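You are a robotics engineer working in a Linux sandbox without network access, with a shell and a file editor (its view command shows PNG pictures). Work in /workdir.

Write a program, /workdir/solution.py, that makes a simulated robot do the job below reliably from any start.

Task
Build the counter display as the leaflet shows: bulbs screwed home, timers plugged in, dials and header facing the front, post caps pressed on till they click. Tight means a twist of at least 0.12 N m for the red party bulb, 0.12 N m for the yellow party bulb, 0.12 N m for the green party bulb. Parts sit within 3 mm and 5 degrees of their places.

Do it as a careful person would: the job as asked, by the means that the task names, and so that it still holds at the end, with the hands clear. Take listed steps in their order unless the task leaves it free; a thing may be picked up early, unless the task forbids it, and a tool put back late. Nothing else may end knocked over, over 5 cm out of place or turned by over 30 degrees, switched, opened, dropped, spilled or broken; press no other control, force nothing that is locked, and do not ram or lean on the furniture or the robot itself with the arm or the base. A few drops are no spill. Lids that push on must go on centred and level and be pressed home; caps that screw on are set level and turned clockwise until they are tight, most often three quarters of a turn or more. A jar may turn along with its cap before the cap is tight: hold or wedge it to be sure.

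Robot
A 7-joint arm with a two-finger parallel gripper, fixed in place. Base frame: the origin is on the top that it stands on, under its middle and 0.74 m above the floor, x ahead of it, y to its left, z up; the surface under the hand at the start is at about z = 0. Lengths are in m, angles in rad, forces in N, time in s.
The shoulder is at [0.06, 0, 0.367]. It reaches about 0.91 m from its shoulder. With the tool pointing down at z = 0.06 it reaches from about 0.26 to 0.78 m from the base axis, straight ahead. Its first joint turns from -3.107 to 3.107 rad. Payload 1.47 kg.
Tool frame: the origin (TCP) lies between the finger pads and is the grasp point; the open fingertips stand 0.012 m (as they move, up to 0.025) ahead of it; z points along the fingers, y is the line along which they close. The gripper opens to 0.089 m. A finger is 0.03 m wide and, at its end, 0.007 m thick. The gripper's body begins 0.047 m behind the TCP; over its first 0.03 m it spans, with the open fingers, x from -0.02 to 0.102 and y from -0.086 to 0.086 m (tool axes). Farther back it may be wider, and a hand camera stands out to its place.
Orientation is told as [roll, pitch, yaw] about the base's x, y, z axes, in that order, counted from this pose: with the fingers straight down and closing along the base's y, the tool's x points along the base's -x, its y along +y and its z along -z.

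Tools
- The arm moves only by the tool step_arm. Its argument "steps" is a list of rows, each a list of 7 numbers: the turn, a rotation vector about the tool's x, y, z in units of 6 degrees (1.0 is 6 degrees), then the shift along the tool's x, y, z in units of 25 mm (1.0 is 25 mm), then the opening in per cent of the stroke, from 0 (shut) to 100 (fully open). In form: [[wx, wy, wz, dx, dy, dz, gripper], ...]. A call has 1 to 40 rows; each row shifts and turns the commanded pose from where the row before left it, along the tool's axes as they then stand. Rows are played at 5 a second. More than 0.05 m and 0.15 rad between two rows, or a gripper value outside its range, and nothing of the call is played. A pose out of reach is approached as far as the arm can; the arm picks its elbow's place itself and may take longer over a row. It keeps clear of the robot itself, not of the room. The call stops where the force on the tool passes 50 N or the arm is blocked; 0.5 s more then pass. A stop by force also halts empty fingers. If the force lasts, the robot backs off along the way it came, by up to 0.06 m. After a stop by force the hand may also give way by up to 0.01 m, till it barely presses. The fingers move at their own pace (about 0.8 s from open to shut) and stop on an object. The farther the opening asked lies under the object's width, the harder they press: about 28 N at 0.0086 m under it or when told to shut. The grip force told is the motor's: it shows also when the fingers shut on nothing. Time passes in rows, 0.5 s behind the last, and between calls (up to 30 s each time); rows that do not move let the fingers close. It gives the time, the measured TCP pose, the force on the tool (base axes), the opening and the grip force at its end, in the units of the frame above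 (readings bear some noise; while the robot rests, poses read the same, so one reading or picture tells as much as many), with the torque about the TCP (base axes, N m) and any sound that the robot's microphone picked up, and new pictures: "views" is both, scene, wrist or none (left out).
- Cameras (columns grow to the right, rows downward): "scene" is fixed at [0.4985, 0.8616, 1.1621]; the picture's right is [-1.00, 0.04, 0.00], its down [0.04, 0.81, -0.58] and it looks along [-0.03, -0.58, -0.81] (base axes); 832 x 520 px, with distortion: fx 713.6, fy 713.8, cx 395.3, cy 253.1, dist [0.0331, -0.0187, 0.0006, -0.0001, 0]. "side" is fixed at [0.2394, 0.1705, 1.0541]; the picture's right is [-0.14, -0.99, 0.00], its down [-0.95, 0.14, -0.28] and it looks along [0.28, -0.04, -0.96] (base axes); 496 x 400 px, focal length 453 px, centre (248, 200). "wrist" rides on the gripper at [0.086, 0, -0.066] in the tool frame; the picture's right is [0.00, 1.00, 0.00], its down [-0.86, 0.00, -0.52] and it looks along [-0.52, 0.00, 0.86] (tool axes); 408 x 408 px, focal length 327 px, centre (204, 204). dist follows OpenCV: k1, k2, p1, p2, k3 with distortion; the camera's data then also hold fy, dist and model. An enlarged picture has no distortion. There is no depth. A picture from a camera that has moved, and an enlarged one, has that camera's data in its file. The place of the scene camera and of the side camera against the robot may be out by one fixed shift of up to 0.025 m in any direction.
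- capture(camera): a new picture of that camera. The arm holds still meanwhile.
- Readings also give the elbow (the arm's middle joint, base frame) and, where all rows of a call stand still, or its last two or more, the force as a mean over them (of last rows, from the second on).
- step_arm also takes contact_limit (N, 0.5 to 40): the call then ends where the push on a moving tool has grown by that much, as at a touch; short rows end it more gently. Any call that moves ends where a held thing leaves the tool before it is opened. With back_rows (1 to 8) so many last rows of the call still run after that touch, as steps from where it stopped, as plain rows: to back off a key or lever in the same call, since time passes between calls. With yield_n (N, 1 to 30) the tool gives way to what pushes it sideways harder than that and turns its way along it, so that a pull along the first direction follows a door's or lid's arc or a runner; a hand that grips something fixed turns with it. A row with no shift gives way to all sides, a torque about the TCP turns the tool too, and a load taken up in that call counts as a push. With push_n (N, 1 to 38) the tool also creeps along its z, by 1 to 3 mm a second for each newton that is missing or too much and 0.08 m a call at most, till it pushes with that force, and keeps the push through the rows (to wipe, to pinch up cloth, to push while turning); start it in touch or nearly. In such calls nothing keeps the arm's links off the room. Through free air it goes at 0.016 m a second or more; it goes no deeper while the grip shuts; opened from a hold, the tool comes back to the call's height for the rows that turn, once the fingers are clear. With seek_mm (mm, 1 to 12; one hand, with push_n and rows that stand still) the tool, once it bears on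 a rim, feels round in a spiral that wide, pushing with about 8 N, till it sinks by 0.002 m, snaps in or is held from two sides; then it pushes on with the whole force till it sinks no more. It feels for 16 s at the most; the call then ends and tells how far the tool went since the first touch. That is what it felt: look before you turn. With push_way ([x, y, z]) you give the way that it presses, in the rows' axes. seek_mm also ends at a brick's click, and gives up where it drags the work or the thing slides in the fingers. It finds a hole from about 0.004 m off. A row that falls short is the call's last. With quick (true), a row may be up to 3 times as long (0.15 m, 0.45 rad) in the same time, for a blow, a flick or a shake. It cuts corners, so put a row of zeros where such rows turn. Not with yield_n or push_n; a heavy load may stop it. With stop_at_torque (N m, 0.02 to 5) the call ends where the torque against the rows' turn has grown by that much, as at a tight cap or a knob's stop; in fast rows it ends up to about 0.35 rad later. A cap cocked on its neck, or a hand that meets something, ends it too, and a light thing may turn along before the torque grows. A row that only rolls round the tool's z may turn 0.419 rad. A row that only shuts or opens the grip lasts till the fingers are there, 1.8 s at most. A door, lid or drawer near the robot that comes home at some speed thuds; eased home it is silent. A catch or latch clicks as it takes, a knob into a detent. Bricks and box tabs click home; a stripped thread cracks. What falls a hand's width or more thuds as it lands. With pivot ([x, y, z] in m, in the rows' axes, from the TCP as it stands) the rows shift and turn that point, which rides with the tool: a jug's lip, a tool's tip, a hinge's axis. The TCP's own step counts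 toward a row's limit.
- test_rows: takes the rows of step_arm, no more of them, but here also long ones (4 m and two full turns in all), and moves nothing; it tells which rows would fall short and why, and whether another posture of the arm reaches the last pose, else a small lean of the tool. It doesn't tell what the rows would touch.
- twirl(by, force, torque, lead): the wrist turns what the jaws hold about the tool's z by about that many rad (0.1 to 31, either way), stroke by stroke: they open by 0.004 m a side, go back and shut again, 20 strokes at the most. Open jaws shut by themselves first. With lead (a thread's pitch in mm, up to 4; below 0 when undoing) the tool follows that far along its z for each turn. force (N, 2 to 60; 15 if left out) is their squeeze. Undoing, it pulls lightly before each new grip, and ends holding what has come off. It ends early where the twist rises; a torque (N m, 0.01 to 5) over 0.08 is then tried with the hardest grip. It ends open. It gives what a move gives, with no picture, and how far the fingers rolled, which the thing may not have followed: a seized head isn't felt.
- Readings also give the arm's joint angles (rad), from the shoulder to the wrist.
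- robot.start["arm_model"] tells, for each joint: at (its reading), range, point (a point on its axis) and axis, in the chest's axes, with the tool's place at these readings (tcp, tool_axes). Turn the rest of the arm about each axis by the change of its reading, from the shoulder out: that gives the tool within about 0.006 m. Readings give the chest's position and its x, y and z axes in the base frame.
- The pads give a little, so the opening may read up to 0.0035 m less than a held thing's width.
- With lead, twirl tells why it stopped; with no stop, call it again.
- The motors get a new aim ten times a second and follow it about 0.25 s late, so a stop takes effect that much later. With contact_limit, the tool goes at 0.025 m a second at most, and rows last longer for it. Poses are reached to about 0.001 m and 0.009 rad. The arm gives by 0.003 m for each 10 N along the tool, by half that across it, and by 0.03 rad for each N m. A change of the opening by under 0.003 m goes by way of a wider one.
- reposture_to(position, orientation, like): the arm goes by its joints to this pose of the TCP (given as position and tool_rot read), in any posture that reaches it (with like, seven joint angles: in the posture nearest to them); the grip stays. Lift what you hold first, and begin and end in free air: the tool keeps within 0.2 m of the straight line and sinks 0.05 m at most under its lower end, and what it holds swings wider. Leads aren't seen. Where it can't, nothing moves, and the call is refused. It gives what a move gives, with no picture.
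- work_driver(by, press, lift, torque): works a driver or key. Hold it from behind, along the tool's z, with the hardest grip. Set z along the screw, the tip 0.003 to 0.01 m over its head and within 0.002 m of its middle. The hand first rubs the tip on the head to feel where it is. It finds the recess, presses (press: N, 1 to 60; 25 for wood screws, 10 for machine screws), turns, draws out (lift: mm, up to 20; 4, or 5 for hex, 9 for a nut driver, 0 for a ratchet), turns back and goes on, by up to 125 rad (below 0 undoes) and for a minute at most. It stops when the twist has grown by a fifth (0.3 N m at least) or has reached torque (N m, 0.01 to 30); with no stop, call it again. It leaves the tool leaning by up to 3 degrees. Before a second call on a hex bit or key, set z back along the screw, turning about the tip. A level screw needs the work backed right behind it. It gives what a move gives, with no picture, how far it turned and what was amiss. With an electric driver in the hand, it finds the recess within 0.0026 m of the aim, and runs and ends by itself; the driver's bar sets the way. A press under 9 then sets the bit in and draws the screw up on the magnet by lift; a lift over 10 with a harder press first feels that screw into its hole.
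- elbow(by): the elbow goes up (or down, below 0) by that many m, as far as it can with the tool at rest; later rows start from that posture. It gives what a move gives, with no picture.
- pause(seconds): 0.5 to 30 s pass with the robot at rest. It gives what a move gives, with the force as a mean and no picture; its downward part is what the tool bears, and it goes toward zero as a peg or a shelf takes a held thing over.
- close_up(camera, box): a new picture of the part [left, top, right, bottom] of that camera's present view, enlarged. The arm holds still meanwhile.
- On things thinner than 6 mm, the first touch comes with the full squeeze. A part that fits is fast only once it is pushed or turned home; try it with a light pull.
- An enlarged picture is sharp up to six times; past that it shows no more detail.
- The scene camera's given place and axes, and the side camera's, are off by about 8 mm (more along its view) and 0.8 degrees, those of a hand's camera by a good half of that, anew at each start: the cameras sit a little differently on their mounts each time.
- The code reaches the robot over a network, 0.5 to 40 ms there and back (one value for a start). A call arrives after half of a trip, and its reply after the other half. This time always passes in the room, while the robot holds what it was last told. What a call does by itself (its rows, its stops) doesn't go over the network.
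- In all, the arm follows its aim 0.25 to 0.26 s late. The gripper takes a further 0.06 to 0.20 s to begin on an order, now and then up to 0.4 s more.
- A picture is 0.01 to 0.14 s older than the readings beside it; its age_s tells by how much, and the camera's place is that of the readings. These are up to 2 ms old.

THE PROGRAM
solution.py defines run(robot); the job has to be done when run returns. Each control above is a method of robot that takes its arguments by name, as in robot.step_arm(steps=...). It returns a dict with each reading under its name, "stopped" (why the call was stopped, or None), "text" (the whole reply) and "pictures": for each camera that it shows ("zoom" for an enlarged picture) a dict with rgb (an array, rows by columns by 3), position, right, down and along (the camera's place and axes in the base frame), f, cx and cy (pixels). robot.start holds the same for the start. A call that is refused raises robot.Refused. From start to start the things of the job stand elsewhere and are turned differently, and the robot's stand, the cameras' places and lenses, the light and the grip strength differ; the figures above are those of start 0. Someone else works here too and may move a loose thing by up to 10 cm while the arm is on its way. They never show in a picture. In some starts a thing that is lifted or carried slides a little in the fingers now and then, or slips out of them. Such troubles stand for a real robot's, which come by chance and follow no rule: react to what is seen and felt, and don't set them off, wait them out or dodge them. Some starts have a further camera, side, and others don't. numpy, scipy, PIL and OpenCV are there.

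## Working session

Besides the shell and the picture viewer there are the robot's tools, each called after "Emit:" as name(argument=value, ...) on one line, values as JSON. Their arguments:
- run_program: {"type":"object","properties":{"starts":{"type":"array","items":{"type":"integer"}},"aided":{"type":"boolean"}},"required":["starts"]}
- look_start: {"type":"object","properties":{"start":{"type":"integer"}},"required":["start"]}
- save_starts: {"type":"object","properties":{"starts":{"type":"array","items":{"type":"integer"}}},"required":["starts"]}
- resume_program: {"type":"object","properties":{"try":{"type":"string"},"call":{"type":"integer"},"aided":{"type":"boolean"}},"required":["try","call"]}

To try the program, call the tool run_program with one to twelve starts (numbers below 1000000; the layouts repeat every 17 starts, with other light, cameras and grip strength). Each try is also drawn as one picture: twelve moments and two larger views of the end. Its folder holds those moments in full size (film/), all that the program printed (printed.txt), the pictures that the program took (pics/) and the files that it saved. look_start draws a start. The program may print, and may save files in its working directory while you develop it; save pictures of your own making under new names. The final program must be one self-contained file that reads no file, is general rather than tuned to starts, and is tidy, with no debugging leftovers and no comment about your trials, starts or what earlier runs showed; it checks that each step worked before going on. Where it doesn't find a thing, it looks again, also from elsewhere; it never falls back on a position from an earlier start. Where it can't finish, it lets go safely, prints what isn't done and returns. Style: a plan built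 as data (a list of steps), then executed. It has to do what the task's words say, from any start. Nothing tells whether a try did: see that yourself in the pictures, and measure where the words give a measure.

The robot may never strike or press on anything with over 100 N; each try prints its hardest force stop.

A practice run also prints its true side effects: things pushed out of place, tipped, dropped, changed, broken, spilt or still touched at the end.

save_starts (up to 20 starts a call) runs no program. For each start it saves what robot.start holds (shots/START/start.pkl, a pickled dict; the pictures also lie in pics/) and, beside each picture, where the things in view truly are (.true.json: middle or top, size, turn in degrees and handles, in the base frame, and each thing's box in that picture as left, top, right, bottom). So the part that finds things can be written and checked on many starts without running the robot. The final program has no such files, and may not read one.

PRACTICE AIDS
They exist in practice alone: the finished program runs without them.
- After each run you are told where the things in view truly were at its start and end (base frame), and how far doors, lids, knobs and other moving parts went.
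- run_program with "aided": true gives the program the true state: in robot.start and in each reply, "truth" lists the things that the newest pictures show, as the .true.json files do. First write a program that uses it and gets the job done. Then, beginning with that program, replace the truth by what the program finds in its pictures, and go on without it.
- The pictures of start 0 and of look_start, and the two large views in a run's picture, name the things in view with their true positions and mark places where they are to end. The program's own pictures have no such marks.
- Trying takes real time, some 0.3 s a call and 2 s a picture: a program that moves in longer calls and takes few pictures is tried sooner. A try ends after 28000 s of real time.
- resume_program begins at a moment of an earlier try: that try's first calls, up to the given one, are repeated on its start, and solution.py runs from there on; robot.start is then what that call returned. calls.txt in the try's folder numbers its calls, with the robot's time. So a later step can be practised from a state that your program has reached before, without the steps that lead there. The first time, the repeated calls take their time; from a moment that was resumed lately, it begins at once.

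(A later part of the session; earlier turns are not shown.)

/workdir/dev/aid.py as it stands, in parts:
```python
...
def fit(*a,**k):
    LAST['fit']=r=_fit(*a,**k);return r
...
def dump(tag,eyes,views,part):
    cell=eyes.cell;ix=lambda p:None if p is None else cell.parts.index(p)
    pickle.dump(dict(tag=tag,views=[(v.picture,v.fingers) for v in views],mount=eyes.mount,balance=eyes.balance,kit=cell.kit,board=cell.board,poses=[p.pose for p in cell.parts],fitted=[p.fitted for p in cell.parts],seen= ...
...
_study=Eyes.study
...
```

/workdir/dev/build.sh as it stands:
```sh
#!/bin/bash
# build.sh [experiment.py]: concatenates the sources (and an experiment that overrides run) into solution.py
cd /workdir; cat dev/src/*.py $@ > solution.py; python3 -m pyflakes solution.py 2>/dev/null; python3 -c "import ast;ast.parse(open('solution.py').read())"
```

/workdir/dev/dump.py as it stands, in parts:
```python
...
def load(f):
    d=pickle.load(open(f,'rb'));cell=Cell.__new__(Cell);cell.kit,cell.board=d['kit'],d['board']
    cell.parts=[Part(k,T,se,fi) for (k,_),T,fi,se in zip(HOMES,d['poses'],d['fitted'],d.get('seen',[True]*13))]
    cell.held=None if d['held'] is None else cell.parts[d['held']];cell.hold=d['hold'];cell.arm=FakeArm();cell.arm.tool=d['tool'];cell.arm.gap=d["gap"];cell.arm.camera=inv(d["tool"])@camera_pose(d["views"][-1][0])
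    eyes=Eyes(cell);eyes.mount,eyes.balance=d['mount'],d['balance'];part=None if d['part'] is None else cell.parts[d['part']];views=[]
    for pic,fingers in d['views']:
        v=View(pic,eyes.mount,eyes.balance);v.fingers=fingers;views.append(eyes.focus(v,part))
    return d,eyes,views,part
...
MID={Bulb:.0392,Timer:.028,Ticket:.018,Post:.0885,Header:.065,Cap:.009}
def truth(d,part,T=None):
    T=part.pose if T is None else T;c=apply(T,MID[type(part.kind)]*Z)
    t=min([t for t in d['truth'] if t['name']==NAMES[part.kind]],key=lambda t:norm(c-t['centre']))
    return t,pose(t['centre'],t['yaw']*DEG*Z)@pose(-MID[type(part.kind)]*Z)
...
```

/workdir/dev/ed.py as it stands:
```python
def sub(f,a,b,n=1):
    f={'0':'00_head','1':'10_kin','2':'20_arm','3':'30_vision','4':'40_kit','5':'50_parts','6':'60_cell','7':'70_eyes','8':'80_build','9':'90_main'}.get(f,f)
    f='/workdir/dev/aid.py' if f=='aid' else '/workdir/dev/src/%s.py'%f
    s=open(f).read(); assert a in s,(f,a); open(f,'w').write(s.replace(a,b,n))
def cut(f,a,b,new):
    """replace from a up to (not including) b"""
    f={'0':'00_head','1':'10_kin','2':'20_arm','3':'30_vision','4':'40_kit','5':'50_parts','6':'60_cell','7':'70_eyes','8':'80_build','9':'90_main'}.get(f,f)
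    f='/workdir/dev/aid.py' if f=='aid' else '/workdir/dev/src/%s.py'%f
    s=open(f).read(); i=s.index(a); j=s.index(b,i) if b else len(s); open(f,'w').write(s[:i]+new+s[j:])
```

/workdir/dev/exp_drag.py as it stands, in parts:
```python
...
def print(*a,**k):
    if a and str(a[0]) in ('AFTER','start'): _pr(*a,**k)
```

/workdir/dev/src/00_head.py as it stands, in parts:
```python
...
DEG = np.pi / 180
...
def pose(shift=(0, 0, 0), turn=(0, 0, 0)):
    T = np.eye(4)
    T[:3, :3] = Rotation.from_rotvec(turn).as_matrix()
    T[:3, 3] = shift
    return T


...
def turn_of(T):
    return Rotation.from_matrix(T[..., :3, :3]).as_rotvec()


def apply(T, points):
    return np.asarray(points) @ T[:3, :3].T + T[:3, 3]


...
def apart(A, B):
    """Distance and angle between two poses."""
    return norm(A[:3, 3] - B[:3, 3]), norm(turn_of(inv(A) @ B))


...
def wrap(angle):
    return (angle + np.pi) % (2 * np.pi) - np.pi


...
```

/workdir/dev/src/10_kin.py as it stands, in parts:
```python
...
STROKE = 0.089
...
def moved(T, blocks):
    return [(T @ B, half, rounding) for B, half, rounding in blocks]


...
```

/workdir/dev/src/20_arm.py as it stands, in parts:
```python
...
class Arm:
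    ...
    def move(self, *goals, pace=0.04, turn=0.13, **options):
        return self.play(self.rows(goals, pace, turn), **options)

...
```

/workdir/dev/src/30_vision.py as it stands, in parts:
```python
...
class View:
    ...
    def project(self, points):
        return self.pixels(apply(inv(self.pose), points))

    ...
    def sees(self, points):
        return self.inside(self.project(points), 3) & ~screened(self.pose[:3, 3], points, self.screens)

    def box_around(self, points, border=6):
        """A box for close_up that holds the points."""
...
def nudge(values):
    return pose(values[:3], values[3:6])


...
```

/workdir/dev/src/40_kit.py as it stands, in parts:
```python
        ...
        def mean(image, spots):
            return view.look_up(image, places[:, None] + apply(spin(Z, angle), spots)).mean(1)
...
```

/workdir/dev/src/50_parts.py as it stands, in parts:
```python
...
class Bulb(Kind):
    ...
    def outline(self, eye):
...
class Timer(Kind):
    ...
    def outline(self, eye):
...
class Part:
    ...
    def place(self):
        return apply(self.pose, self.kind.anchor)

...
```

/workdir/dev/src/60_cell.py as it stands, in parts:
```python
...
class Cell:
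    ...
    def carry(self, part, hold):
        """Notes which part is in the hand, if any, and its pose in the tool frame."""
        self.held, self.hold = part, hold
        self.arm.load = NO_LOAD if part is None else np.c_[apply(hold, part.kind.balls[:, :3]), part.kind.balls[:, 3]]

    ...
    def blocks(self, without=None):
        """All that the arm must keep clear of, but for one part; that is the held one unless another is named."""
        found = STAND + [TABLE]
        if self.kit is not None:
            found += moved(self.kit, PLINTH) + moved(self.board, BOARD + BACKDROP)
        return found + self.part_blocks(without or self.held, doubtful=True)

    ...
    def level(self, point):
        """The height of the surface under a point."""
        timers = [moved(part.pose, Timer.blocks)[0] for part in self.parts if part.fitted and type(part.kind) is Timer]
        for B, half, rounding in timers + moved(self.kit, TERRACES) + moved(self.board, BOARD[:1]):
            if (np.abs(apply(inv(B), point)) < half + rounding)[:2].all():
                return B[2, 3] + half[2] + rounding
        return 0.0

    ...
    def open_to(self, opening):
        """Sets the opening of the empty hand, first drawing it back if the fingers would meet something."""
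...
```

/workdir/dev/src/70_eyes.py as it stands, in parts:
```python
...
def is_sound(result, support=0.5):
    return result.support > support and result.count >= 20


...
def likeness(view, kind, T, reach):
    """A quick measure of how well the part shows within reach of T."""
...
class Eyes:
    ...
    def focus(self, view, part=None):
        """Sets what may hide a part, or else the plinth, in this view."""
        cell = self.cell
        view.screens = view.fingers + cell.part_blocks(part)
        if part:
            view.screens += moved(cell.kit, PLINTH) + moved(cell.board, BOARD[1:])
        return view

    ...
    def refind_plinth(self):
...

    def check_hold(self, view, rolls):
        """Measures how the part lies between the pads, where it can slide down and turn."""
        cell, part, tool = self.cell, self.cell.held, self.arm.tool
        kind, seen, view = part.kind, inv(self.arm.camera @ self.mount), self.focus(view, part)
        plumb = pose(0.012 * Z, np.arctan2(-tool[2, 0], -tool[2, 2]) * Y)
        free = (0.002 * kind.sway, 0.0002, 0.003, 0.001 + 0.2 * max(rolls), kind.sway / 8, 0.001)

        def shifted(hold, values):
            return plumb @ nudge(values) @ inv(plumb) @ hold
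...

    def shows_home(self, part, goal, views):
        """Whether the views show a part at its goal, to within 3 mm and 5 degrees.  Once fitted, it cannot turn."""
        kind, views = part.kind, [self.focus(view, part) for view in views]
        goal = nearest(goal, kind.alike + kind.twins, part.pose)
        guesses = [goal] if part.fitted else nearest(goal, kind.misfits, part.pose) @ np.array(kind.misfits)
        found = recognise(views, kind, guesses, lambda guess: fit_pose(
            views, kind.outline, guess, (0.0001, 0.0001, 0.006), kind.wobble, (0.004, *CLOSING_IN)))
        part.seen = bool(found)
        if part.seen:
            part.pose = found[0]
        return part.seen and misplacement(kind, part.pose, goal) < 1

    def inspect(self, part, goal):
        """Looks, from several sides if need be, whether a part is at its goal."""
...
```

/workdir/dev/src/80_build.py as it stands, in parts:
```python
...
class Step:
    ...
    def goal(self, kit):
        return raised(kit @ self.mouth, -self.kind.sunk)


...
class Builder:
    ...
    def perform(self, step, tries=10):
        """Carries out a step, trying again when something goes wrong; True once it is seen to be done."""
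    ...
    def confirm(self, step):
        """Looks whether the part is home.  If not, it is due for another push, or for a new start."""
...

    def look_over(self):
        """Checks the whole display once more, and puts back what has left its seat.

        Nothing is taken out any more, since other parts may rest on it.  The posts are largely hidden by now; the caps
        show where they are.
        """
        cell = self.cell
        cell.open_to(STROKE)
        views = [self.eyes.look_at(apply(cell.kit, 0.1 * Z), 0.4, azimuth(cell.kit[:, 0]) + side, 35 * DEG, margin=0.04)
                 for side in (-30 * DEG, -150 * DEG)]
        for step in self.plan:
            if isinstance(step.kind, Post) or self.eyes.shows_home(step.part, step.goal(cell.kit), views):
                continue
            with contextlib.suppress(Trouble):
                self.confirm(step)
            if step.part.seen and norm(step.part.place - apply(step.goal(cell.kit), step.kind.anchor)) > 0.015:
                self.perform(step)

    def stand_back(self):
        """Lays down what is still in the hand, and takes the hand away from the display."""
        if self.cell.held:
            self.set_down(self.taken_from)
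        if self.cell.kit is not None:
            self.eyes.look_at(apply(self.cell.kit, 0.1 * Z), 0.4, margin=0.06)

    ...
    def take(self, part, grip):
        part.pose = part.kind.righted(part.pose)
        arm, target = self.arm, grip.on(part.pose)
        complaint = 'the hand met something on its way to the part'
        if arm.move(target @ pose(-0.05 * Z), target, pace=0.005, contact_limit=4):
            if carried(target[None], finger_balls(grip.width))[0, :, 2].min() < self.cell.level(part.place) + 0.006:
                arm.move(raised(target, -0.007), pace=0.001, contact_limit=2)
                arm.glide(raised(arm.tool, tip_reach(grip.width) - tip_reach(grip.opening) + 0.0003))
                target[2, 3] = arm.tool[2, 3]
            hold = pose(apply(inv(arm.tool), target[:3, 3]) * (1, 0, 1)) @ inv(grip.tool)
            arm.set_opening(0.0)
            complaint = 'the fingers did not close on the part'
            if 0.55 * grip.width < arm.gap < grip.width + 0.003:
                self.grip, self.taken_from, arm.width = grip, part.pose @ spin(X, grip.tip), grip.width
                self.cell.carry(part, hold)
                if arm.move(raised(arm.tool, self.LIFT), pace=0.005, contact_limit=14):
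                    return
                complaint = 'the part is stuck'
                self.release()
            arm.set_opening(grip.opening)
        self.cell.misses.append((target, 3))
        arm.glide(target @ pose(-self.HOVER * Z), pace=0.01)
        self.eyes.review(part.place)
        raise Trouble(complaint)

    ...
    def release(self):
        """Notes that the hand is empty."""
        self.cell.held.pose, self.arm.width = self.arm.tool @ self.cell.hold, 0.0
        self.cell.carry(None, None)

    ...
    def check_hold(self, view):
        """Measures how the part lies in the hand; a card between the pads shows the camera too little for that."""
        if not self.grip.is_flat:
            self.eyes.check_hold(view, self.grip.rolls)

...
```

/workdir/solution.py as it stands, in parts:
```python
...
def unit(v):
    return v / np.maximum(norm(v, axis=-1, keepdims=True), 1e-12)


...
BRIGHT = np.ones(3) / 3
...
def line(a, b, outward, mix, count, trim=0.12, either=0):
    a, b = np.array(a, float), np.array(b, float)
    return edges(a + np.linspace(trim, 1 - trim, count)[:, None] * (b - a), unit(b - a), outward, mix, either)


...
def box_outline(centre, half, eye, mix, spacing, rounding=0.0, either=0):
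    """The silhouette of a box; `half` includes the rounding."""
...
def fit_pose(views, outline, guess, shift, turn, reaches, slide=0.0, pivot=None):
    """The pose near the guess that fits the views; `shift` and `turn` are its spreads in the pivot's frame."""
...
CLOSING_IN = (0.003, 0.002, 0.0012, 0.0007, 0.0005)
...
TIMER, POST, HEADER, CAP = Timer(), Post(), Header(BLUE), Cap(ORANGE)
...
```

View /tmp/m.png

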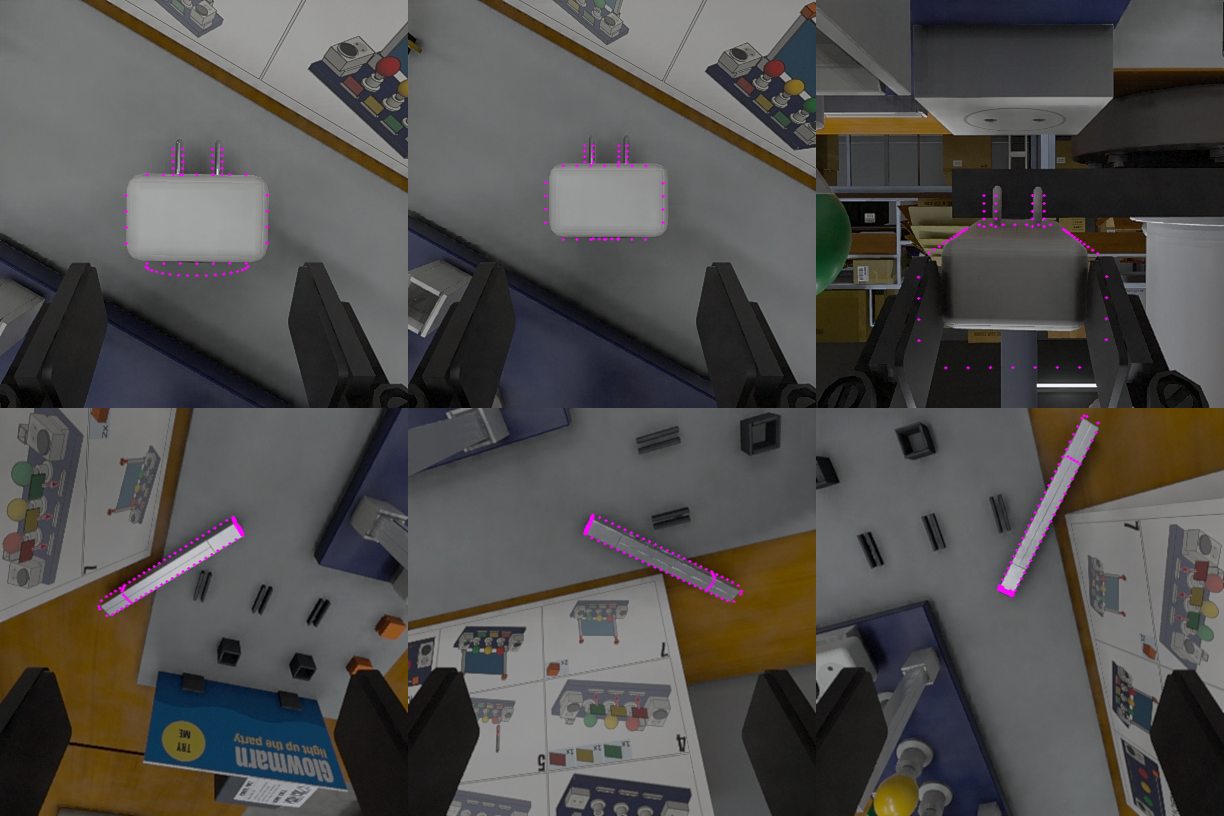

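```bash
cd /workdir/dev; cp -r src bak/src_063; export OMP_NUM_THREADS=1; python3 - <<'E'
from ed import *
cut('7','    def check_hold(self, view, rolls):','    def shows_home','''    def check_hold(self, view, rolls, lifted):
        """Measures how the part lies between the pads.

        It can turn there, and slide down: as it hangs now, or as it hung in the pose in which the tool lifted it.
        """
        cell, part, tool = self.cell, self.cell.held, self.arm.tool
        kind, seen, view = part.kind, inv(self.arm.camera @ self.mount), self.focus(view, part)
        plumbs = [pose(0.012 * Z, np.arctan2(-T[2, 0], -T[2, 2]) * Y) for T in (tool, lifted)]
        free = (0.002 * kind.sway, 0.0002, 0.003, 0.001 + 0.2 * max(rolls), kind.sway / 8, 0.001)
        swings = np.linspace(-kind.sway, kind.sway, 17)

        def shifted(plumb, hold, values):
            return plumb @ nudge(values) @ inv(plumb) @ hold

        def measure(plumb, views, hold, reaches, slide=0.0):
            result = fit([(self.focus(each, part), kind.outline, lambda values: seen @ shifted(plumb, hold, values))
                          for each in views], free, reaches, slide)
            return plumb, shifted(plumb, hold, result.values), result

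        def rating(measured):
            plumb, hold, result = measured
            change = inv(plumb) @ hold @ inv(cell.hold) @ plumb
            across, _, down = change[:3, 3]
            doubt = 25 * (abs(across) + max(-down, 0)) + 4 * abs(down) + 0.5 * norm(turn_of(change))
            return result.merit * result.support * (1 - doubt) * (1 if plumb is plumbs[0] else 0.8)

        def roughly(plumb, farthest):
            trials = [shifted(plumb, cell.hold, (0, 0, slide, roll, swing, 0))
                      for roll in rolls for slide in np.arange(0, farthest, 0.006) for swing in swings]
            trials.sort(key=lambda trial: -likeness(view, kind, tool @ trial, 0.004))
            return [measure(plumb, [view], trial, (0.002, 0.0012, 0.0007), 0.004) for trial in trials[:8]]

        fits = [measure(plumbs[0], [view], cell.hold, (0.0012, 0.0012, 0.0007))] + roughly(plumbs[0], 0.02)
        if apart(*plumbs)[1] > 30 * DEG:
            fits += roughly(plumbs[1], 0.033)
        plumb, hold, result = max(fits, key=rating)
        if is_sound(result):
            points = apply(tool @ hold, kind.outline(inv(seen @ hold)[:3, 3])[:, :3])
            points = points[view.sees(points)]
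            rows = view.project(points)[:, 1]
            views = [view, self.view(view.box_around(points[rows < rows.min() + 60], 25))]
            trials = [measured[:2] for measured in fits]
            trials += [(plumb, shifted(plumb, trial, (0, 0, 0, 0, swing / 7, 0)))
                       for trial in (cell.hold, hold) for swing in swings[1::2]]
            _, closer, result = max((measure(way, views, trial, (0.001, 0.0006, 0.0004)) for way, trial in trials),
                                    key=rating)
            cell.carry(part, closer if is_sound(result, 0.4) else hold)

''')
sub('8',"self.eyes.check_hold(view, self.grip.rolls)","self.eyes.check_hold(view, self.grip.rolls, self.taken_from @ self.grip.tool)")
sub('8',"""                complaint = 'the part is stuck'
                self.release()
""","""                complaint = 'the part is stuck'
                arm.move(target, pace=0.003, contact_limit=20)
                self.release()
""")
cut('8','    def look_over(self):','        cell = self.cell\n        cell.open_to(STROKE)\n        views','''    def look_over(self):
        """Checks the whole display once more, and puts right what has left its place.

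        The header is not taken out any more, since the caps sit over it.  The posts are largely hidden by now; the caps
        show where they are.
        """
''')
sub('8',"""            if step.part.seen and norm(step.part.place - apply(step.goal(cell.kit), step.kind.anchor)) > 0.015:
""","""            if step.state != 'done' and step.part.seen and not isinstance(step.kind, Header):
""")
sub('6',"""        timers = [moved(part.pose, Timer.blocks)[0] for part in self.parts if part.fitted and type(part.kind) is Timer]
""","""        timers = [piece for part in self.parts if part.fitted and isinstance(part.kind, Timer)
                  for piece in moved(part.pose, Timer.blocks[1::-1])]
""")
E
cd ..; bash dev/build.sh; cd dev; cat t_reg.py | head -50; grep -n 'def move' -A32 src/20_arm.py; grep -H -A3 '== look over' ../runs/0[456]*/printed.txt | grep confirm | cut -c1-190
```

```text
"""t_reg.py TAG KINDS [RUNGLOB]: replays dumps, prints statistics and the worst cases"""
from dump import *
import os,re
from multiprocessing import Pool
tag,kinds=sys.argv[1],sys.argv[2].split(',');runs=sys.argv[3] if len(sys.argv)>3 else '02[0-9]'
IDX={'bulb':(0,1,2),'timer':(3,4),'ticket':(5,6,7),'post':(8,9),'header':(10,),'cap':(11,12)}
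import solution as S
LAST={}
_fit=S.fit
def fit_(*a,**k):
    LAST['fit']=r=_fit(*a,**k);return r
S.fit=fit_
def one(f):
    d,eyes,views,part=load(f);kind=part.kind;t,G=truth(d,part);mid=MID[type(kind)]*Z;extra=''
    if tag=='spot':
        off=norm(apply(part.pose,mid)-t['centre']);ok=eyes.track(part,views[0])
        if not ok and (off>.007 or abs(tilt_of(part.pose)/DEG-t['tilt'])>8): return None
        r=settle(views[:1],kind,part.pose,0 if ok else .008)[1]
    elif tag=='hold':
        eyes.view=lambda box=None:views[-1];rolls=(0,)
        if isinstance(kind,Bulb): rolls=kind.SLIGHT
        eyes.check_hold(views[0],rolls);part.pose=d['tool']@eyes.cell.hold;ok=True;r=LAST['fit']
    else:
        plan=make_plan();goal=min([s.goal(d['kit']) for s in plan if s.kind is kind],key=lambda g:norm(apply(g,mid)-t['centre']))
        if norm(apply(goal,mid)-t['centre'])>.0025: return None
        part.pose=goal
        for n in range(1,len(views)+1):
            ok=eyes.shows_home(part,goal,views[:n])
            if ok: break
        r=LAST['fit'];extra='views %d mis %.2f'%(n,misplacement(kind,part.pose,kind.nearest(goal,part.pose)))
    e=1000*(apply(part.pose,mid)-t['centre'])
    return ok,e,tilt_of(part.pose)/DEG-t['tilt'],r.support,r.count,f.split('/')[-2][:3]+':'+f.split('start')[-1].replace('/d',':')[:-4],extra,t['tilt']
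for k in kinds:
    fs=[f for i in IDX[k] for f in sorted(glob.glob('/workdir/runs/%s_start*/d*_%s%d.pkl'%(runs,tag,i)))]
    with Pool(2) as p: R=[r for r in p.map(one,fs) if r]
    E=np.array([r[1] for r in R if r[0]]);T=np.array([r[2] for r in R if r[0]]);S_=np.array([r[3] for r in R])
    print('##',k,len(R),'fails',sum(not r[0] for r in R),'mean',E.mean(0),'xy50/90',np.percentile(norm(E[:,:2],axis=1),(50,90)),'z50/90',np.percentile(abs(E[:,2]),(50,90)),'tilt50/90',np.percentile(abs(T),(50,90)),'sup5/25/50',np.percentile(S_,(5,25,50)))
    for r in sorted(R,key=lambda r:-(100*(not r[0])+norm(r[1])+abs(r[2])/2))[:int(os.environ.get('N',5))]: print('  ',r[5],r[0],r[1].round(1),'dtilt %.1f/%d sup %.2f n %d'%(r[2],r[7],r[3],r[4]),r[6])
69:    def move(self, *goals, pace=0.04, turn=0.13, **options):
70-        return self.play(self.rows(goals, pace, turn), **options)
71-
72-    def glide(self, *goals, pace=0.03):
73-        """A move through free air."""
74-        start = self.tool
75-        if not self.move(*goals, pace=pace):
76-            self.recoil(start)
77-
78-    def recoil(self, start):
79-        """Gives up a move that was stopped, and goes a little way back towards its start."""
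80-        reason = self.stopped
81-        self.move(between(self.tool, start, 0.03 / max(apart(self.tool, start)[0], 0.03)), pace=0.01, contact_limit=15)
82-        raise Trouble(f'the arm was stopped on its way: {reason}')
83-
84-    def can_reach(self, goal):
85-        text = self.robot.test_rows(steps=self.rows([goal], 4, 4))['text']
86-        return 'every row is in reach' in text or 'another posture of the arm reaches' in text
87-
88-    def set_opening(self, opening):
89-        self.opening, self.width = opening, 0.0
90-        self.play(self.still())
91-
92-    def picture(self, box=None):
93-        """A picture of the hand camera.
94-
95-        The camera's place on the hand is averaged over all pictures; with it, each gives the tool's pose more exactly
96-        than the readings do.
97-        """
98-        if box is not None:
99-            return self.robot.close_up(camera='wrist', box=box)['pictures']['zoom']
100-        picture = self.robot.capture(camera='wrist')['pictures']['wrist']
101-        self.sightings += 1
../runs/042_start138/printed.txt- confirm 446 True views 1 0.28 err [-0.4 -0.4  0.8] yaw 0 tilt 0.9/0 true off [0.6 0.1 0. ] sup 0.97 n 66
../runs/042_start138/printed.txt- confirm 453 True views 3 0.19 err [ 0.3 -1.4 -1.7] yaw -1 tilt 0.2/0 true off [-0.5  1.   0.5] sup 0.59 n 91
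../runs/042_start138/printed.txt- confirm 457 True views 2 0.46 err [ 0.2 -0.3 -1.5] yaw 2 tilt 0.1/0 true off [-0.5  0.3  0.5] sup 0.72 n 74
../runs/042_start139/printed.txt- confirm 481 True views 1 0.16 err [-0.1 -0.1 -0.2] yaw 1 tilt 0.5/0 true off [ 0.1 -0.1 -0. ] sup 0.86 n 57
../runs/042_start139/printed.txt- confirm 483 True views 1 0.16 err [-0.8  0.7 -0.3] yaw 0 tilt 0.5/0 true off [ 1.1 -0.4 -0. ] sup 1.00 n 67
../runs/042_start139/printed.txt- confirm 485 True views 1 0.32 err [-0.4  0.8 -1. ] yaw 1 tilt 1.5/0 true off [ 1.1 -0.7 -0. ] sup 0.81 n 54
../runs/042_start140/printed.txt- confirm 445 True views 1 0.29 err [ 0.6 -0.   0.2] yaw 1 tilt 1.3/0 true off [-0.5 -0.6  0. ] sup 0.91 n 60
../runs/042_start140/printed.txt- confirm 449 True views 1 0.32 err [ 1.3 -0.3 -0.8] yaw 0 tilt 1.6/0 true off [-0.5  0.1  0. ] sup 0.91 n 62
../runs/042_start140/printed.txt- confirm 459 False views 3 35.59 err [ 1.2 -0.7 -0.3] yaw 0 tilt 177.9/0 true off [-0.5 -0.2  0. ] sup 0.78 n 122
../runs/042_start142/printed.txt- confirm 481 True views 1 0.39 err [ 0.2 -0.3  1.1] yaw 0 tilt 1.6/0 true off [-0.2  0.8  0. ] sup 0.91 n 61
../runs/042_start142/printed.txt- confirm 485 True views 1 0.32 err [-0.1  0.2  0.9] yaw 0 tilt 1.1/0 true off [0.1 0.1 0. ] sup 0.96 n 65
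../runs/042_start142/printed.txt- confirm 488 True views 1 0.07 err [0.4 0.  0.1] yaw 0 tilt 0.3/0 true off [-0.3 -0.1  0. ] sup 0.72 n 36
../runs/042_start143/printed.txt- confirm 452 True views 1 0.21 err [0.1 1.1 0.5] yaw 1 tilt 0.5/0 true off [ 0.2 -0.9  0. ] sup 0.87 n 59
../runs/042_start143/printed.txt- confirm 454 True views 1 0.12 err [0.  0.3 0.2] yaw 0 tilt 0.3/0 true off [ 0.2 -0.1  0. ] sup 0.85 n 58
../runs/042_start143/printed.txt- confirm 456 True views 1 0.18 err [ 0.2  0.7 -0.3] yaw 0 tilt 0.8/0 true off [ 0.2 -0.3  0. ] sup 0.79 n 53
../runs/042_start146/printed.txt- confirm 457 True views 1 0.45 err [-1.3  0.2  1.3] yaw 179 tilt 0.3/0 true off [ 1.2 -0.5  0. ] sup 0.97 n 66
../runs/042_start146/printed.txt- confirm 460 True views 1 0.23 err [-1.5  0.6  0.2] yaw 0 tilt 1.1/0 true off [ 1.2 -1.1  0. ] sup 0.78 n 39
../runs/042_start147/printed.txt- confirm 451 True views 1 0.29 err [-0.7 -0.5  0.8] yaw 0 tilt 1.0/0 true off [ 0.3  0.5 -0. ] sup 0.94 n 64
../runs/042_start147/printed.txt- confirm 453 True views 1 0.30 err [-1.1 -0.6  0.9] yaw 0 tilt 0.7/0 true off [ 1.1  0.7 -0. ] sup 0.96 n 65
../runs/042_start147/printed.txt- confirm 455 True views 1 0.34 err [-1.2 -0.2  1. ] yaw 0 tilt 0.7/0 true off [ 1.3  0.3 -0. ] sup 0.96 n 65
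../runs/042_start148/printed.txt- confirm 455 True views 1 0.30 err [0.4 1.  0.9] yaw 0 tilt 0.8/0 true off [-0.3 -1.2  0. ] sup 0.82 n 56
../runs/042_start148/printed.txt- confirm 457 True views 1 0.34 err [ 0.6 -0.1  1. ] yaw 0 tilt 0.6/0 true off [-0.3  0.1  0. ] sup 0.91 n 62
../runs/042_start148/printed.txt- confirm 460 True views 1 0.48 err [0.4 0.6 1.4] yaw -1 tilt 0.9/0 true off [-0.3 -0.6  0. ] sup 1.00 n 68
../runs/042_start150/printed.txt- confirm 577 True views 2 0.87 err [-0.6  0.1 -0.3] yaw 2 tilt 4.2/0 true off [ 2.4  0.1 -0. ] sup 0.65 n 88
../runs/042_start150/printed.txt- confirm 580 True views 1 0.37 err [-0.9  0.3  1. ] yaw 1 tilt 1.0/0 true off [ 1.1 -0.6 -0. ] sup 0.62 n 50
../runs/042_start150/printed.txt- confirm 584 True views 2 0.46 err [-0.1  1.4  0.9] yaw -1 tilt 1.5/0 true off [ 1.1 -1.  -0. ] sup 0.70 n 70
../runs/042_start151/printed.txt- confirm 469 True views 1 0.10 err [-0.5 -1.   0. ] yaw 0 tilt 0.4/0 true off [ 0.7  0.9 -0. ] sup 0.90 n 45
../runs/043_start160/printed.txt- confirm 497 True views 1 0.49 err [0.1 0.3 1.5] yaw 0 tilt 0.7/0 true off [-0.1 -0.4  0. ] sup 0.96 n 65
../runs/043_start160/printed.txt- confirm 499 True views 1 0.32 err [0.1 0.9 0.9] yaw 0 tilt 0.8/0 true off [-0.1 -1.1  0. ] sup 0.97 n 66
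../runs/043_start160/printed.txt- confirm 501 True views 1 0.51 err [0.2 0.8 1.5] yaw 0 tilt 0.6/0 true off [-0.1 -0.8  0. ] sup 0.97 n 66
../runs/043_start162/printed.txt- confirm 477 True views 1 0.13 err [ 0.4  0.5 -0.1] yaw 0 tilt 0.1/0 true off [-0.5 -0.9  0. ] sup 0.90 n 45
../runs/043_start163/printed.txt- confirm 481 True views 1 0.33 err [0.1 0.7 0.9] yaw 0 tilt 1.3/0 true off [-0.3 -0.4 -0. ] sup 0.99 n 67
../runs/043_start163/printed.txt- confirm 483 True views 1 0.42 err [0.2 0.7 1.3] yaw 0 tilt 0.8/0 true off [-0.1 -0.6 -0. ] sup 0.99 n 67
../runs/043_start163/printed.txt- confirm 485 True views 1 0.26 err [-0.   1.   0.7] yaw 0 tilt 0.8/0 true off [-0.  -0.8 -0. ] sup 0.99 n 67
../runs/043_start165/printed.txt- confirm 488 True views 1 0.32 err [ 0.9 -0.   0.8] yaw 0 tilt 0.6/0 true off [-0.4  0.4 -0. ] sup 0.97 n 66
../runs/043_start165/printed.txt- confirm 490 True views 1 0.35 err [1.4 0.3 1.1] yaw 0 tilt 0.6/0 true off [-1.4 -0.4 -0. ] sup 0.99 n 67
../runs/043_start165/printed.txt- confirm 492 True views 1 0.32 err [0.7 0.1 0.9] yaw 0 tilt 0.7/0 true off [-0.4 -0.1 -0. ] sup 0.97 n 66
../runs/043_start167/printed.txt- confirm 595 True views 1 0.23 err [ 0.8 -1.1  0.2] yaw 0 tilt 1.1/0 true off [-0.8  0.8  0. ] sup 0.99 n 69
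../runs/043_start167/printed.txt- confirm 599 True views 1 0.25 err [ 0.4 -0.3  0. ] yaw 0 tilt 1.2/0 true off [-0.8  0.6  0. ] sup 0.89 n 31
../runs/043_start167/printed.txt- confirm 603 True views 1 0.13 err [ 0.8 -0.4  0.1] yaw 0 tilt 0.7/0 true off [-0.8  0.5  0. ] sup 0.91 n 62
../runs/043_start168/printed.txt- confirm 467 True views 1 0.24 err [-0.6 -0.1  0.7] yaw 1 tilt 0.5/0 true off [ 0.5 -0.2 -0. ] sup 0.94 n 64
../runs/043_start168/printed.txt- confirm 469 True views 1 0.27 err [-0.4  0.8  0.8] yaw 0 tilt 0.5/0 true off [ 0.5 -0.8 -0. ] sup 0.91 n 62
../runs/043_start168/printed.txt- confirm 471 True views 1 0.36 err [0.2 0.3 1. ] yaw -1 tilt 1.0/0 true off [-0.5 -0.4 -0. ] sup 0.88 n 60
../runs/043_start169/printed.txt- confirm 477 True views 1 0.12 err [ 0.8 -1.  -0.4] yaw 0 tilt 0.3/0 true off [-0.7  0.8  0. ] sup 0.92 n 46
../runs/043_start170/printed.txt- confirm 610 True views 1 0.28 err [-0.2 -0.5  0.8] yaw 0 tilt 1.2/0 true off [ 0.1  0.9 -0. ] sup 0.99 n 67
../runs/043_start170/printed.txt- confirm 612 True views 1 0.47 err [-0.1 -0.6  1.4] yaw 0 tilt 1.0/0 true off [ 0.2  0.7 -0. ] sup 0.99 n 67
../runs/043_start170/printed.txt- confirm 614 True views 1 0.61 err [-0.7  0.4  1.7] yaw 0 tilt 1.2/0 true off [ 1.1 -0.1 -0. ] sup 0.99 n 67
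../runs/045_start172/printed.txt- confirm 462 True views 1 0.31 err [-0.8 -0.7  0.7] yaw 0 tilt 1.5/0 true off [1.  0.2 0. ] sup 0.99 n 67
../runs/045_start172/printed.txt- confirm 466 True views 1 0.20 err [-1.  -0.4  0.6] yaw 0 tilt 0.4/0 true off [1.  0.4 0. ] sup 1.00 n 68
../runs/045_start172/printed.txt- confirm 470 True views 1 0.20 err [-0.3 -0.6  0. ] yaw 0 tilt 1.0/0 true off [-0.   0.6  0. ] sup 0.97 n 66
../runs/045_start173/printed.txt- confirm 574 True views 1 0.55 err [ 0.5 -1.3  1. ] yaw 0 tilt 2.3/0 true off [-1.2  0.2 -0. ] sup 0.84 n 57
../runs/045_start173/printed.txt- confirm 576 True views 1 0.19 err [ 0.9 -0.4  0.3] yaw 0 tilt 0.9/0 true off [-1.2  0.1 -0. ] sup 0.97 n 66
../runs/045_start173/printed.txt- confirm 578 True views 1 0.41 err [0.5 0.2 0. ] yaw 0 tilt 2.0/0 true off [-1.2 -1.1 -0. ] sup 0.78 n 53
../runs/045_start174/printed.txt- confirm 452 True views 1 0.31 err [ 0.4 -1.3  0.9] yaw 0 tilt 0.7/0 true off [-0.3  1.  -0. ] sup 0.93 n 63
../runs/045_start174/printed.txt- confirm 456 True views 1 0.07 err [ 0.2 -0.8 -0.7] yaw 0 tilt 0.3/0 true off [-0.3  0.8 -0. ] sup 0.93 n 65
../runs/045_start174/printed.txt- confirm 460 True views 1 0.20 err [ 0.1 -0.6  0.5] yaw 0 tilt 1.0/0 true off [-0.3  0.7 -0. ] sup 0.84 n 57
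../runs/045_start175/printed.txt- confirm 455 True views 1 0.39 err [-0.   0.4  1.1] yaw 0 tilt 1.0/0 true off [ 0.2  0.  -0. ] sup 0.97 n 66
../runs/045_start175/printed.txt- confirm 457 True views 1 0.11 err [ 0.9  0.2 -0. ] yaw 0 tilt 0.6/0 true off [-1.1 -0.1  0. ] sup 1.00 n 68
../runs/045_start175/printed.txt- confirm 459 True views 1 0.18 err [-0.4  0.5  0.5] yaw 0 tilt 0.8/0 true off [ 0.5 -0.3  0. ] sup 0.96 n 65
../runs/045_start177/printed.txt- confirm 463 True views 1 0.23 err [0.4 1.  0.5] yaw 0 tilt 0.7/0 true off [-0.  -0.6  0. ] sup 1.00 n 68
../runs/045_start177/printed.txt- confirm 465 True views 1 0.12 err [0.3 0.  0. ] yaw 0 tilt 0.5/0 true off [-0.   0.3  0. ] sup 0.97 n 66
../runs/045_start177/printed.txt- confirm 467 True views 1 0.22 err [ 0.2 -0.   0.6] yaw 0 tilt 0.4/0 true off [-0.   0.1  0. ] sup 0.97 n 66
../runs/045_start179/printed.txt- confirm 446 True views 1 0.22 err [-0.1  0.1  0.7] yaw 1 tilt 0.4/0 true off [ 0.2 -0.1 -0. ] sup 0.90 n 45
../runs/045_start180/printed.txt- confirm 466 True views 3 0.52 err [  0.4  -0.5 -18.2] yaw 0 tilt 0.8/0 true off [-1.6  1.5  0.5] sup 0.80 n 85
../runs/045_start180/printed.txt- confirm 472 True views 2 0.26 err [ 1.7 -1.3  0.3] yaw 0 tilt 0.1/0 true off [-1.6  1.5  0.5] sup 0.76 n 65
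../runs/051_start207/printed.txt- confirm 512 True views 1 0.29 err [-0.3 -0.8  0.9] yaw 0 tilt 0.2/0 true off [ 0.3  0.8 -0. ] sup 0.99 n 67
../runs/051_start207/printed.txt- confirm 514 True views 1 0.31 err [-0.9 -0.7  0.8] yaw 0 tilt 0.5/0 true off [ 1.3  1.  -0. ] sup 1.00 n 68
../runs/051_start207/printed.txt- confirm 516 True views 1 0.16 err [-0.9 -0.2 -0.1] yaw 1 tilt 0.8/0 true off [ 1.3  0.3 -0. ] sup 0.99 n 67
../runs/051_start208/printed.txt- confirm 451 True views 1 0.26 err [ 0.3 -1.   0.6] yaw 0 tilt 0.9/0 true off [-0.3  0.5 -0. ] sup 0.97 n 66
../runs/051_start208/printed.txt- confirm 455 True views 1 0.18 err [ 0.6 -0.6  0.2] yaw 0 tilt 0.9/0 true off [-0.3  0.4 -0. ] sup 0.93 n 65
../runs/051_start208/printed.txt- confirm 459 True views 1 0.25 err [ 0.9 -1.7 -0.2] yaw 0 tilt 1.2/0 true off [-1.3  1.2 -0. ] sup 0.79 n 53
../runs/051_start209/printed.txt- confirm 465 True views 1 0.78 err [ 1.5 -1.9 -1.1] yaw 2 tilt 3.6/0 true off [-2.9  1.8 -0. ] sup 0.90 n 60
../runs/051_start209/printed.txt- confirm 467 True views 1 0.52 err [ 1.8 -1.7 -1.3] yaw 1 tilt 2.4/0 true off [-2.8  1.6 -0. ] sup 0.91 n 61
../runs/051_start209/printed.txt- confirm 469 True views 1 0.38 err [ 1.4 -1.9 -1.7] yaw 1 tilt 1.8/0 true off [-2.   2.2 -0. ] sup 0.92 n 61
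../runs/051_start211/printed.txt- confirm 460 True views 1 0.13 err [-1.1 -0.4  0.2] yaw 0 tilt 0.5/0 true off [ 1.1  0.2 -0. ] sup 0.96 n 65
../runs/051_start211/printed.txt- confirm 462 True views 1 0.15 err [-1.1  0.6  0.2] yaw -1 tilt 0.6/0 true off [ 1.1 -0.6 -0. ] sup 0.93 n 63
../runs/051_start211/printed.txt- confirm 464 True views 1 0.15 err [-1.1  0.3  0.5] yaw 0 tilt 0.5/0 true off [ 1.1 -0.4 -0. ] sup 0.87 n 59
../runs/051_start212/printed.txt- confirm 480 True views 1 0.23 err [ 0.4 -0.5 -0.3] yaw 0 tilt 0.4/0 true off [-0.4 -0.2 -0. ] sup 0.96 n 48
../runs/051_start216/printed.txt- confirm 454 True views 1 0.40 err [0.  0.6 0.5] yaw - tilt 0.6/0 true off [-0.1 -1.2  0.5] sup 0.80 n 53
../runs/051_start216/printed.txt- confirm 456 True views 1 0.28 err [1.  0.9 0.8] yaw 0 tilt 0.6/0 true off [-1.  -1.2 -0. ] sup 0.93 n 63
../runs/051_start216/printed.txt- confirm 458 True views 1 0.28 err [ 0.6  1.6 -0. ] yaw 1 tilt 1.2/0 true off [-0.  -1.1 -0. ] sup 0.87 n 58
../runs/051_start217/printed.txt- confirm 504 True views 1 0.41 err [-1.1  0.1  0.6] yaw - tilt 0.4/0 true off [ 0.6 -0.   0.5] sup 0.93 n 62
../runs/051_start217/printed.txt- confirm 506 True views 1 0.25 err [-0.4 -0.9  0.7] yaw 0 tilt 0.4/0 true off [0.5 1.  0. ] sup 0.91 n 62
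../runs/051_start217/printed.txt- confirm 508 True views 1 0.22 err [ 0.   0.2 -0. ] yaw 0 tilt 1.0/0 true off [ 0.5 -0.2  0. ] sup 0.99 n 67
../runs/051_start218/printed.txt- confirm 465 True views 1 0.37 err [ 0.3 -0.5 -1.2] yaw 0 tilt 1.9/0 true off [-1.  -0.1 -0. ] sup 0.89 n 59
../runs/052_start221/printed.txt- confirm 691 True views 1 0.10 err [ 0.3  0.2 -1. ] yaw - tilt 0.2/0 true off [-0.6 -0.2  0.5] sup 0.55 n 36
../runs/052_start221/printed.txt- confirm 693 True views 1 0.13 err [ 1.4  0.2 -1.2] yaw - tilt 0.3/0 true off [-1.7 -0.1  0.5] sup 0.96 n 47
../runs/052_start221/printed.txt- confirm 696 True views 1 0.79 err [ 0.5 -0.5 -0.7] yaw 2 tilt 3.8/0 true off [-2.   0.1 -0. ] sup 0.82 n 55
../runs/052_start223/printed.txt- confirm 796 True views 1 0.30 err [0.8 0.  0.4] yaw 1 tilt 1.3/0 true off [-0.1  0.  -0. ] sup 0.99 n 67
../runs/052_start223/printed.txt- confirm 800 True views 1 0.21 err [-0.4 -0.1 -0.2] yaw 0 tilt 1.0/0 true off [ 0.9 -0.1 -0. ] sup 0.96 n 67
../runs/052_start223/printed.txt- confirm 804 True views 1 0.12 err [-0.1  0.   0.2] yaw 0 tilt 0.5/0 true off [-0.1 -0.3 -0. ] sup 1.00 n 68
../runs/052_start228/printed.txt- confirm 602 True views 1 0.38 err [0.6 0.8 0.8] yaw 0 tilt 1.5/0 true off [-0.9 -1.6 -0. ] sup 0.94 n 64
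../runs/052_start228/printed.txt- confirm 604 True views 1 0.48 err [1.5 0.1 1.3] yaw 0 tilt 1.3/0 true off [-1.9 -0.7 -0. ] sup 0.97 n 66
../runs/052_start228/printed.txt- confirm 606 True views 1 0.48 err [1.6 0.2 1.3] yaw 0 tilt 1.2/0 true off [-1.9 -0.8 -0. ] sup 0.93 n 63
../runs/052_start233/printed.txt- confirm 745 True views 1 0.14 err [-0.1 -1.3  0.1] yaw -179 tilt 0.7/0 true off [-0.  1. -0.] sup 0.97 n 66
../runs/052_start233/printed.txt- confirm 747 True views 1 0.18 err [ 0.1 -0.2  0.5] yaw 0 tilt 0.8/0 true off [ 0.  0. -0.] sup 0.99 n 67
../runs/052_start233/printed.txt- confirm 749 True views 1 0.19 err [ 0.  -0.3  0.5] yaw 0 tilt 0.7/0 true off [ 0.   0.1 -0. ] sup 1.00 n 68
../runs/063_start257/printed.txt- confirm 478 True views 1 0.42 err [ 0.6 -0.   1.1] yaw 0 tilt 1.1/0 true off [ 0.   0.1 -0. ] sup 0.99 n 67
../runs/063_start259/printed.txt- confirm 763 True views 1 0.28 err [-0.4 -0.4  0.3] yaw -179 tilt 1.1/0 true off [ 0.7  0.1 -0. ] sup 0.97 n 66
../runs/063_start259/printed.txt- confirm 767 True views 1 0.28 err [-0.5 -0.3  0.7] yaw 0 tilt 1.3/0 true off [ 0.7 -0.1 -0. ] sup 0.96 n 65
../runs/063_start259/printed.txt- confirm 771 True views 1 0.21 err [ 0.2 -0.6  0.4] yaw 0 tilt 1.0/0 true off [-0.3  0.7 -0. ] sup 0.97 n 66
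../runs/063_start260/printed.txt- confirm 558 True views 1 0.22 err [ 0.5 -0.2  0.6] yaw 1 tilt 0.3/0 true off [-0.5 -0.1 -0. ] sup 0.96 n 48
../runs/063_start261/printed.txt- confirm 506 False views 3 1.51 err [-0.2 -0.5  1.4] yaw 0 tilt 7.5/7 true off [ 0.1 -1.3 -0. ] sup 0.85 n 174
../runs/063_start262/printed.txt- confirm 700 True views 1 0.53 err [ 1.4 -0.2  1.1] yaw - tilt 0.1/0 true off [-1.3  0.2  0.5] sup 0.80 n 36
../runs/063_start262/printed.txt- confirm 705 True views 1 0.49 err [ 1.1 -0.5  1.4] yaw 0 tilt 1.2/0 true off [-1.2  0.2 -0. ] sup 0.94 n 64
../runs/063_start269/printed.txt- confirm 555 True views 1 0.66 err [ 1.9 -0.9 -0.1] yaw 0 tilt 3.3/0 true off [-0.9  0.7 -0. ] sup 1.00 n 50
../runs/063_start269/printed.txt- confirm 559 True views 1 0.21 err [-0.5 -0.9  0.1] yaw 0 tilt 1.0/0 true off [ 0.1  0.4 -0. ] sup 0.78 n 53
../runs/063_start271/printed.txt- confirm 675 False views 3 4.33 err [-0.3  0.7 -0. ] yaw 0 tilt 0.4/1 true off [ 0.5 -0.8 13. ] sup 0.21 n 63
```

```bash
cd /workdir/dev; export OMP_NUM_THREADS=1; python3 - <<'E'
from ed import *
cut('8',"            with contextlib.suppress(Trouble):\n                self.confirm(step)","    def stand_back","""            if not self.eyes.inspect(step.part, step.goal(cell.kit)):
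                self.eyes.refind_plinth()
                self.perform(step, 1 if isinstance(step.kind, Header) else 10)

""")
E
bash build.sh; sed -i "s/eyes.check_hold(views\[0\],rolls)/eyes.check_hold(views[0],rolls,d['tool'])/" t_reg.py
cat > t_tmp.py <<'E'
from dump import *
from multiprocessing import Pool
import os
def one(f):
    d,eyes,views,part=load(f);n=os.path.basename(f)
    prev=[g for g in sorted(glob.glob(os.path.dirname(f)+'/d*_spot%d.pkl'%d['part'])) if os.path.basename(g)<n]
    lifted=pickle.load(open(prev[-1],'rb'))['tool'];a=lambda T:np.arctan2(-T[2,0],-T[2,2])
    if abs(wrap(a(lifted)-a(d['tool'])))<30*DEG: return
    t,G=truth(d,part,d['tool']@d['hold']);out=[]
    for L in (d['tool'],lifted):
        eyes.cell.hold=d['hold'];eyes.view=lambda box=None:views[-1]
        eyes.check_hold(views[0],part.kind.SLIGHT if isinstance(part.kind,Bulb) else (0,),L)
        out.append(round(1000*norm(apply(d['tool']@eyes.cell.hold,MID[type(part.kind)]*Z)-t['centre']),1))
    return f[14:-4],type(part.kind).__name__,*out
fs=sorted(glob.glob('/workdir/runs/0[56]*/d*_hold*.pkl'))
with Pool(2) as p: R=[r for r in p.map(one,fs) if r]
print(len(R),np.mean([r[2:] for r in R],0))
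for r in R:
    if abs(r[2]-r[3])>.4: print(*r)
E
time python3 t_tmp.py
cat > t_tmp2.py <<'E'
from dump import *
import os,re
ims=[];cases=[]
for f in sorted(glob.glob('/workdir/runs/0[456]*/d*_study[89].pkl')):
    d,eyes,views,part=load(f);t,G=truth(d,part)
    if not part.seen or norm(part.place-t['centre'])>.008 or not 60<t['tilt']<120: continue
    n=int(os.path.basename(f)[1:5]);flip=None
    for l in open(os.path.dirname(f)+'/printed.txt'):
        m=re.match(r' hold (\d+).* tilt ([\d.]+)/(\d+)',l)
        if m and int(m[1])>n and float(m[2])<30: flip=int(m[3])>150;break
        m=re.match(r' study (\d+) .*post True',l)
        if m and int(m[1])>n: break
    if flip is not None: cases.append((f,flip))
pickle.dump(cases,open('/tmp/posts.pkl','wb'));print(len(cases),[c[0][14:] for c in cases if c[1]])
E
python3 t_tmp2.py
```

```text
98 [2.54 2.82]
052_start220/d0491_hold8 Post 17.4 15.4
052_start233/d0274_hold3 Timer 2.9 11.2
061_start241/d0286_hold4 Timer 1.1 8.0
061_start241/d0289_hold4 Timer 3.5 19.2
063_start258/d0277_hold4 Timer 28.2 1.0
063_start271/d0520_hold8 Post 2.8 28.8
16 ['063_start255/d0430_study9.pkl']
real	1m32.858s
user	2m59.061s
sys	0m1.365s
```

```bash
cd /workdir/dev; export OMP_NUM_THREADS=1; cat > t_tmp3.py <<'E'
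import solution as S,builtins
from dump import *
import os
def mymax(it,*a,key=None,**k):
    if key is not None and getattr(key,'__name__','')=='rating':
        it=list(it);ids=[]
        for m in it:
            if not any(m[0] is p for p in ids): ids.append(m[0])
        print('   ',['%.1f sup %.2f n %d'%(key(b),b[2].support,b[2].count) for p in ids for b in [builtins.max([m for m in it if m[0] is p],key=key)]])
    return builtins.max(it,*a,key=key,**k)
S.max=mymax
for f in '052_start233/d0274_hold3 061_start241/d0286_hold4 061_start241/d0289_hold4 063_start258/d0277_hold4 063_start271/d0520_hold8'.split():
    f='/workdir/runs/'+f+'.pkl';d,eyes,views,part=load(f);n=os.path.basename(f)
    prev=[g for g in sorted(glob.glob(os.path.dirname(f)+'/d*_spot%d.pkl'%d['part'])) if os.path.basename(g)<n]
    eyes.view=lambda box=None:views[-1];print(f[14:]);eyes.check_hold(views[0],(0,),pickle.load(open(prev[-1],'rb'))['tool'])
E
PYTHONPATH=/workdir python3 t_tmp3.py
cat > t_tmp4.py <<'E'
from dump import *
def sym(eye):
    o=POST.outline(eye);top=0*Z
    add=[line(top-0.008*(X+Y),top-0.008*(X-Y),-X,BRIGHT,6,either=1)]+[line(top+0.008*(s-X),top+0.008*(s+X),s,BRIGHT,6,either=1) for s in (-Y,Y)]
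    return np.vstack([o]+add)
def thin(eye):
    o=POST.outline(eye);n=len(box_outline(POST.anchor,(0.008,0.008,POST.LENGTH/2),eye,BRIGHT,0.006,either=1))
    if unit(eye-POST.top)[2]>0.3: return o
    rest=o[n:];return np.vstack([o[:n],rest[rest[:,2]<.1765]])
for f,flip in pickle.load(open('/tmp/posts.pkl','rb')):
    d,eyes,views,part=load(f);out=[]
    for o in (POST.outline,sym,thin):
        m=[fit_pose(views,o,g,0.01,0.2,CLOSING_IN,pivot=g@pose(POST.anchor))[1].merit for g in part.pose@np.array(POST.lookalike)]
        a,b=max(m[:4]),max(m[4:]);out.append('%.2f (%d)'%(b/a if flip else a/b,np.argmax(m)))
    print(f[14:-4],len(views),*out)
E
time python3 t_tmp4.py
```

```text
042_start150/d0401_study9 3 1.20 (0) 1.11 (0) 1.15 (0)
043_start170/d0383_study9 3 0.91 (6) 0.93 (6) 1.06 (3)
052_start220/d0456_study8 3 1.21 (0) 0.99 (4) 1.19 (0)
052_start220/d0599_study9 3 1.20 (1) 1.11 (0) 1.46 (0)
052_start221/d0526_study9 3 1.19 (0) 1.00 (6) 1.21 (0)
052_start222/d0411_study8 3 0.95 (5) 1.06 (0) 1.20 (2)
052_start223/d0637_study8 3 1.26 (0) 1.16 (0) 1.17 (0)
052_start233/d0451_study8 3 1.25 (0) 1.22 (0) 1.30 (0)
052_start233/d0533_study9 3 1.07 (0) 1.05 (0) 1.09 (2)
063_start255/d0430_study9 3 0.86 (0) 0.97 (0) 1.18 (6)
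063_start255/d0749_study9 3 1.11 (0) 1.17 (0) 1.14 (0)
063_start260/d0425_study9 3 1.17 (0) 1.09 (0) 1.21 (0)
063_start261/d0386_study9 3 1.15 (0) 1.09 (0) 1.19 (0)
063_start265/d0420_study8 3 1.16 (0) 1.13 (0) 1.18 (2)
063_start268/d0419_study9 2 1.19 (0) 1.08 (0) 1.17 (0)
063_start271/d0505_study8 3 1.00 (2) 0.91 (4) 1.26 (2)Traceback (most recent call last):
  File "/workdir/dev/t_tmp3.py", line 1, in <module>
    import solution as S,builtins
  File "/workdir/solution.py", line 10, in <module>
    import cv2
ModuleNotFoundError: No module named 'cv2'

real	0m17.677s
user	0m17.029s
sys	0m0.163s
```

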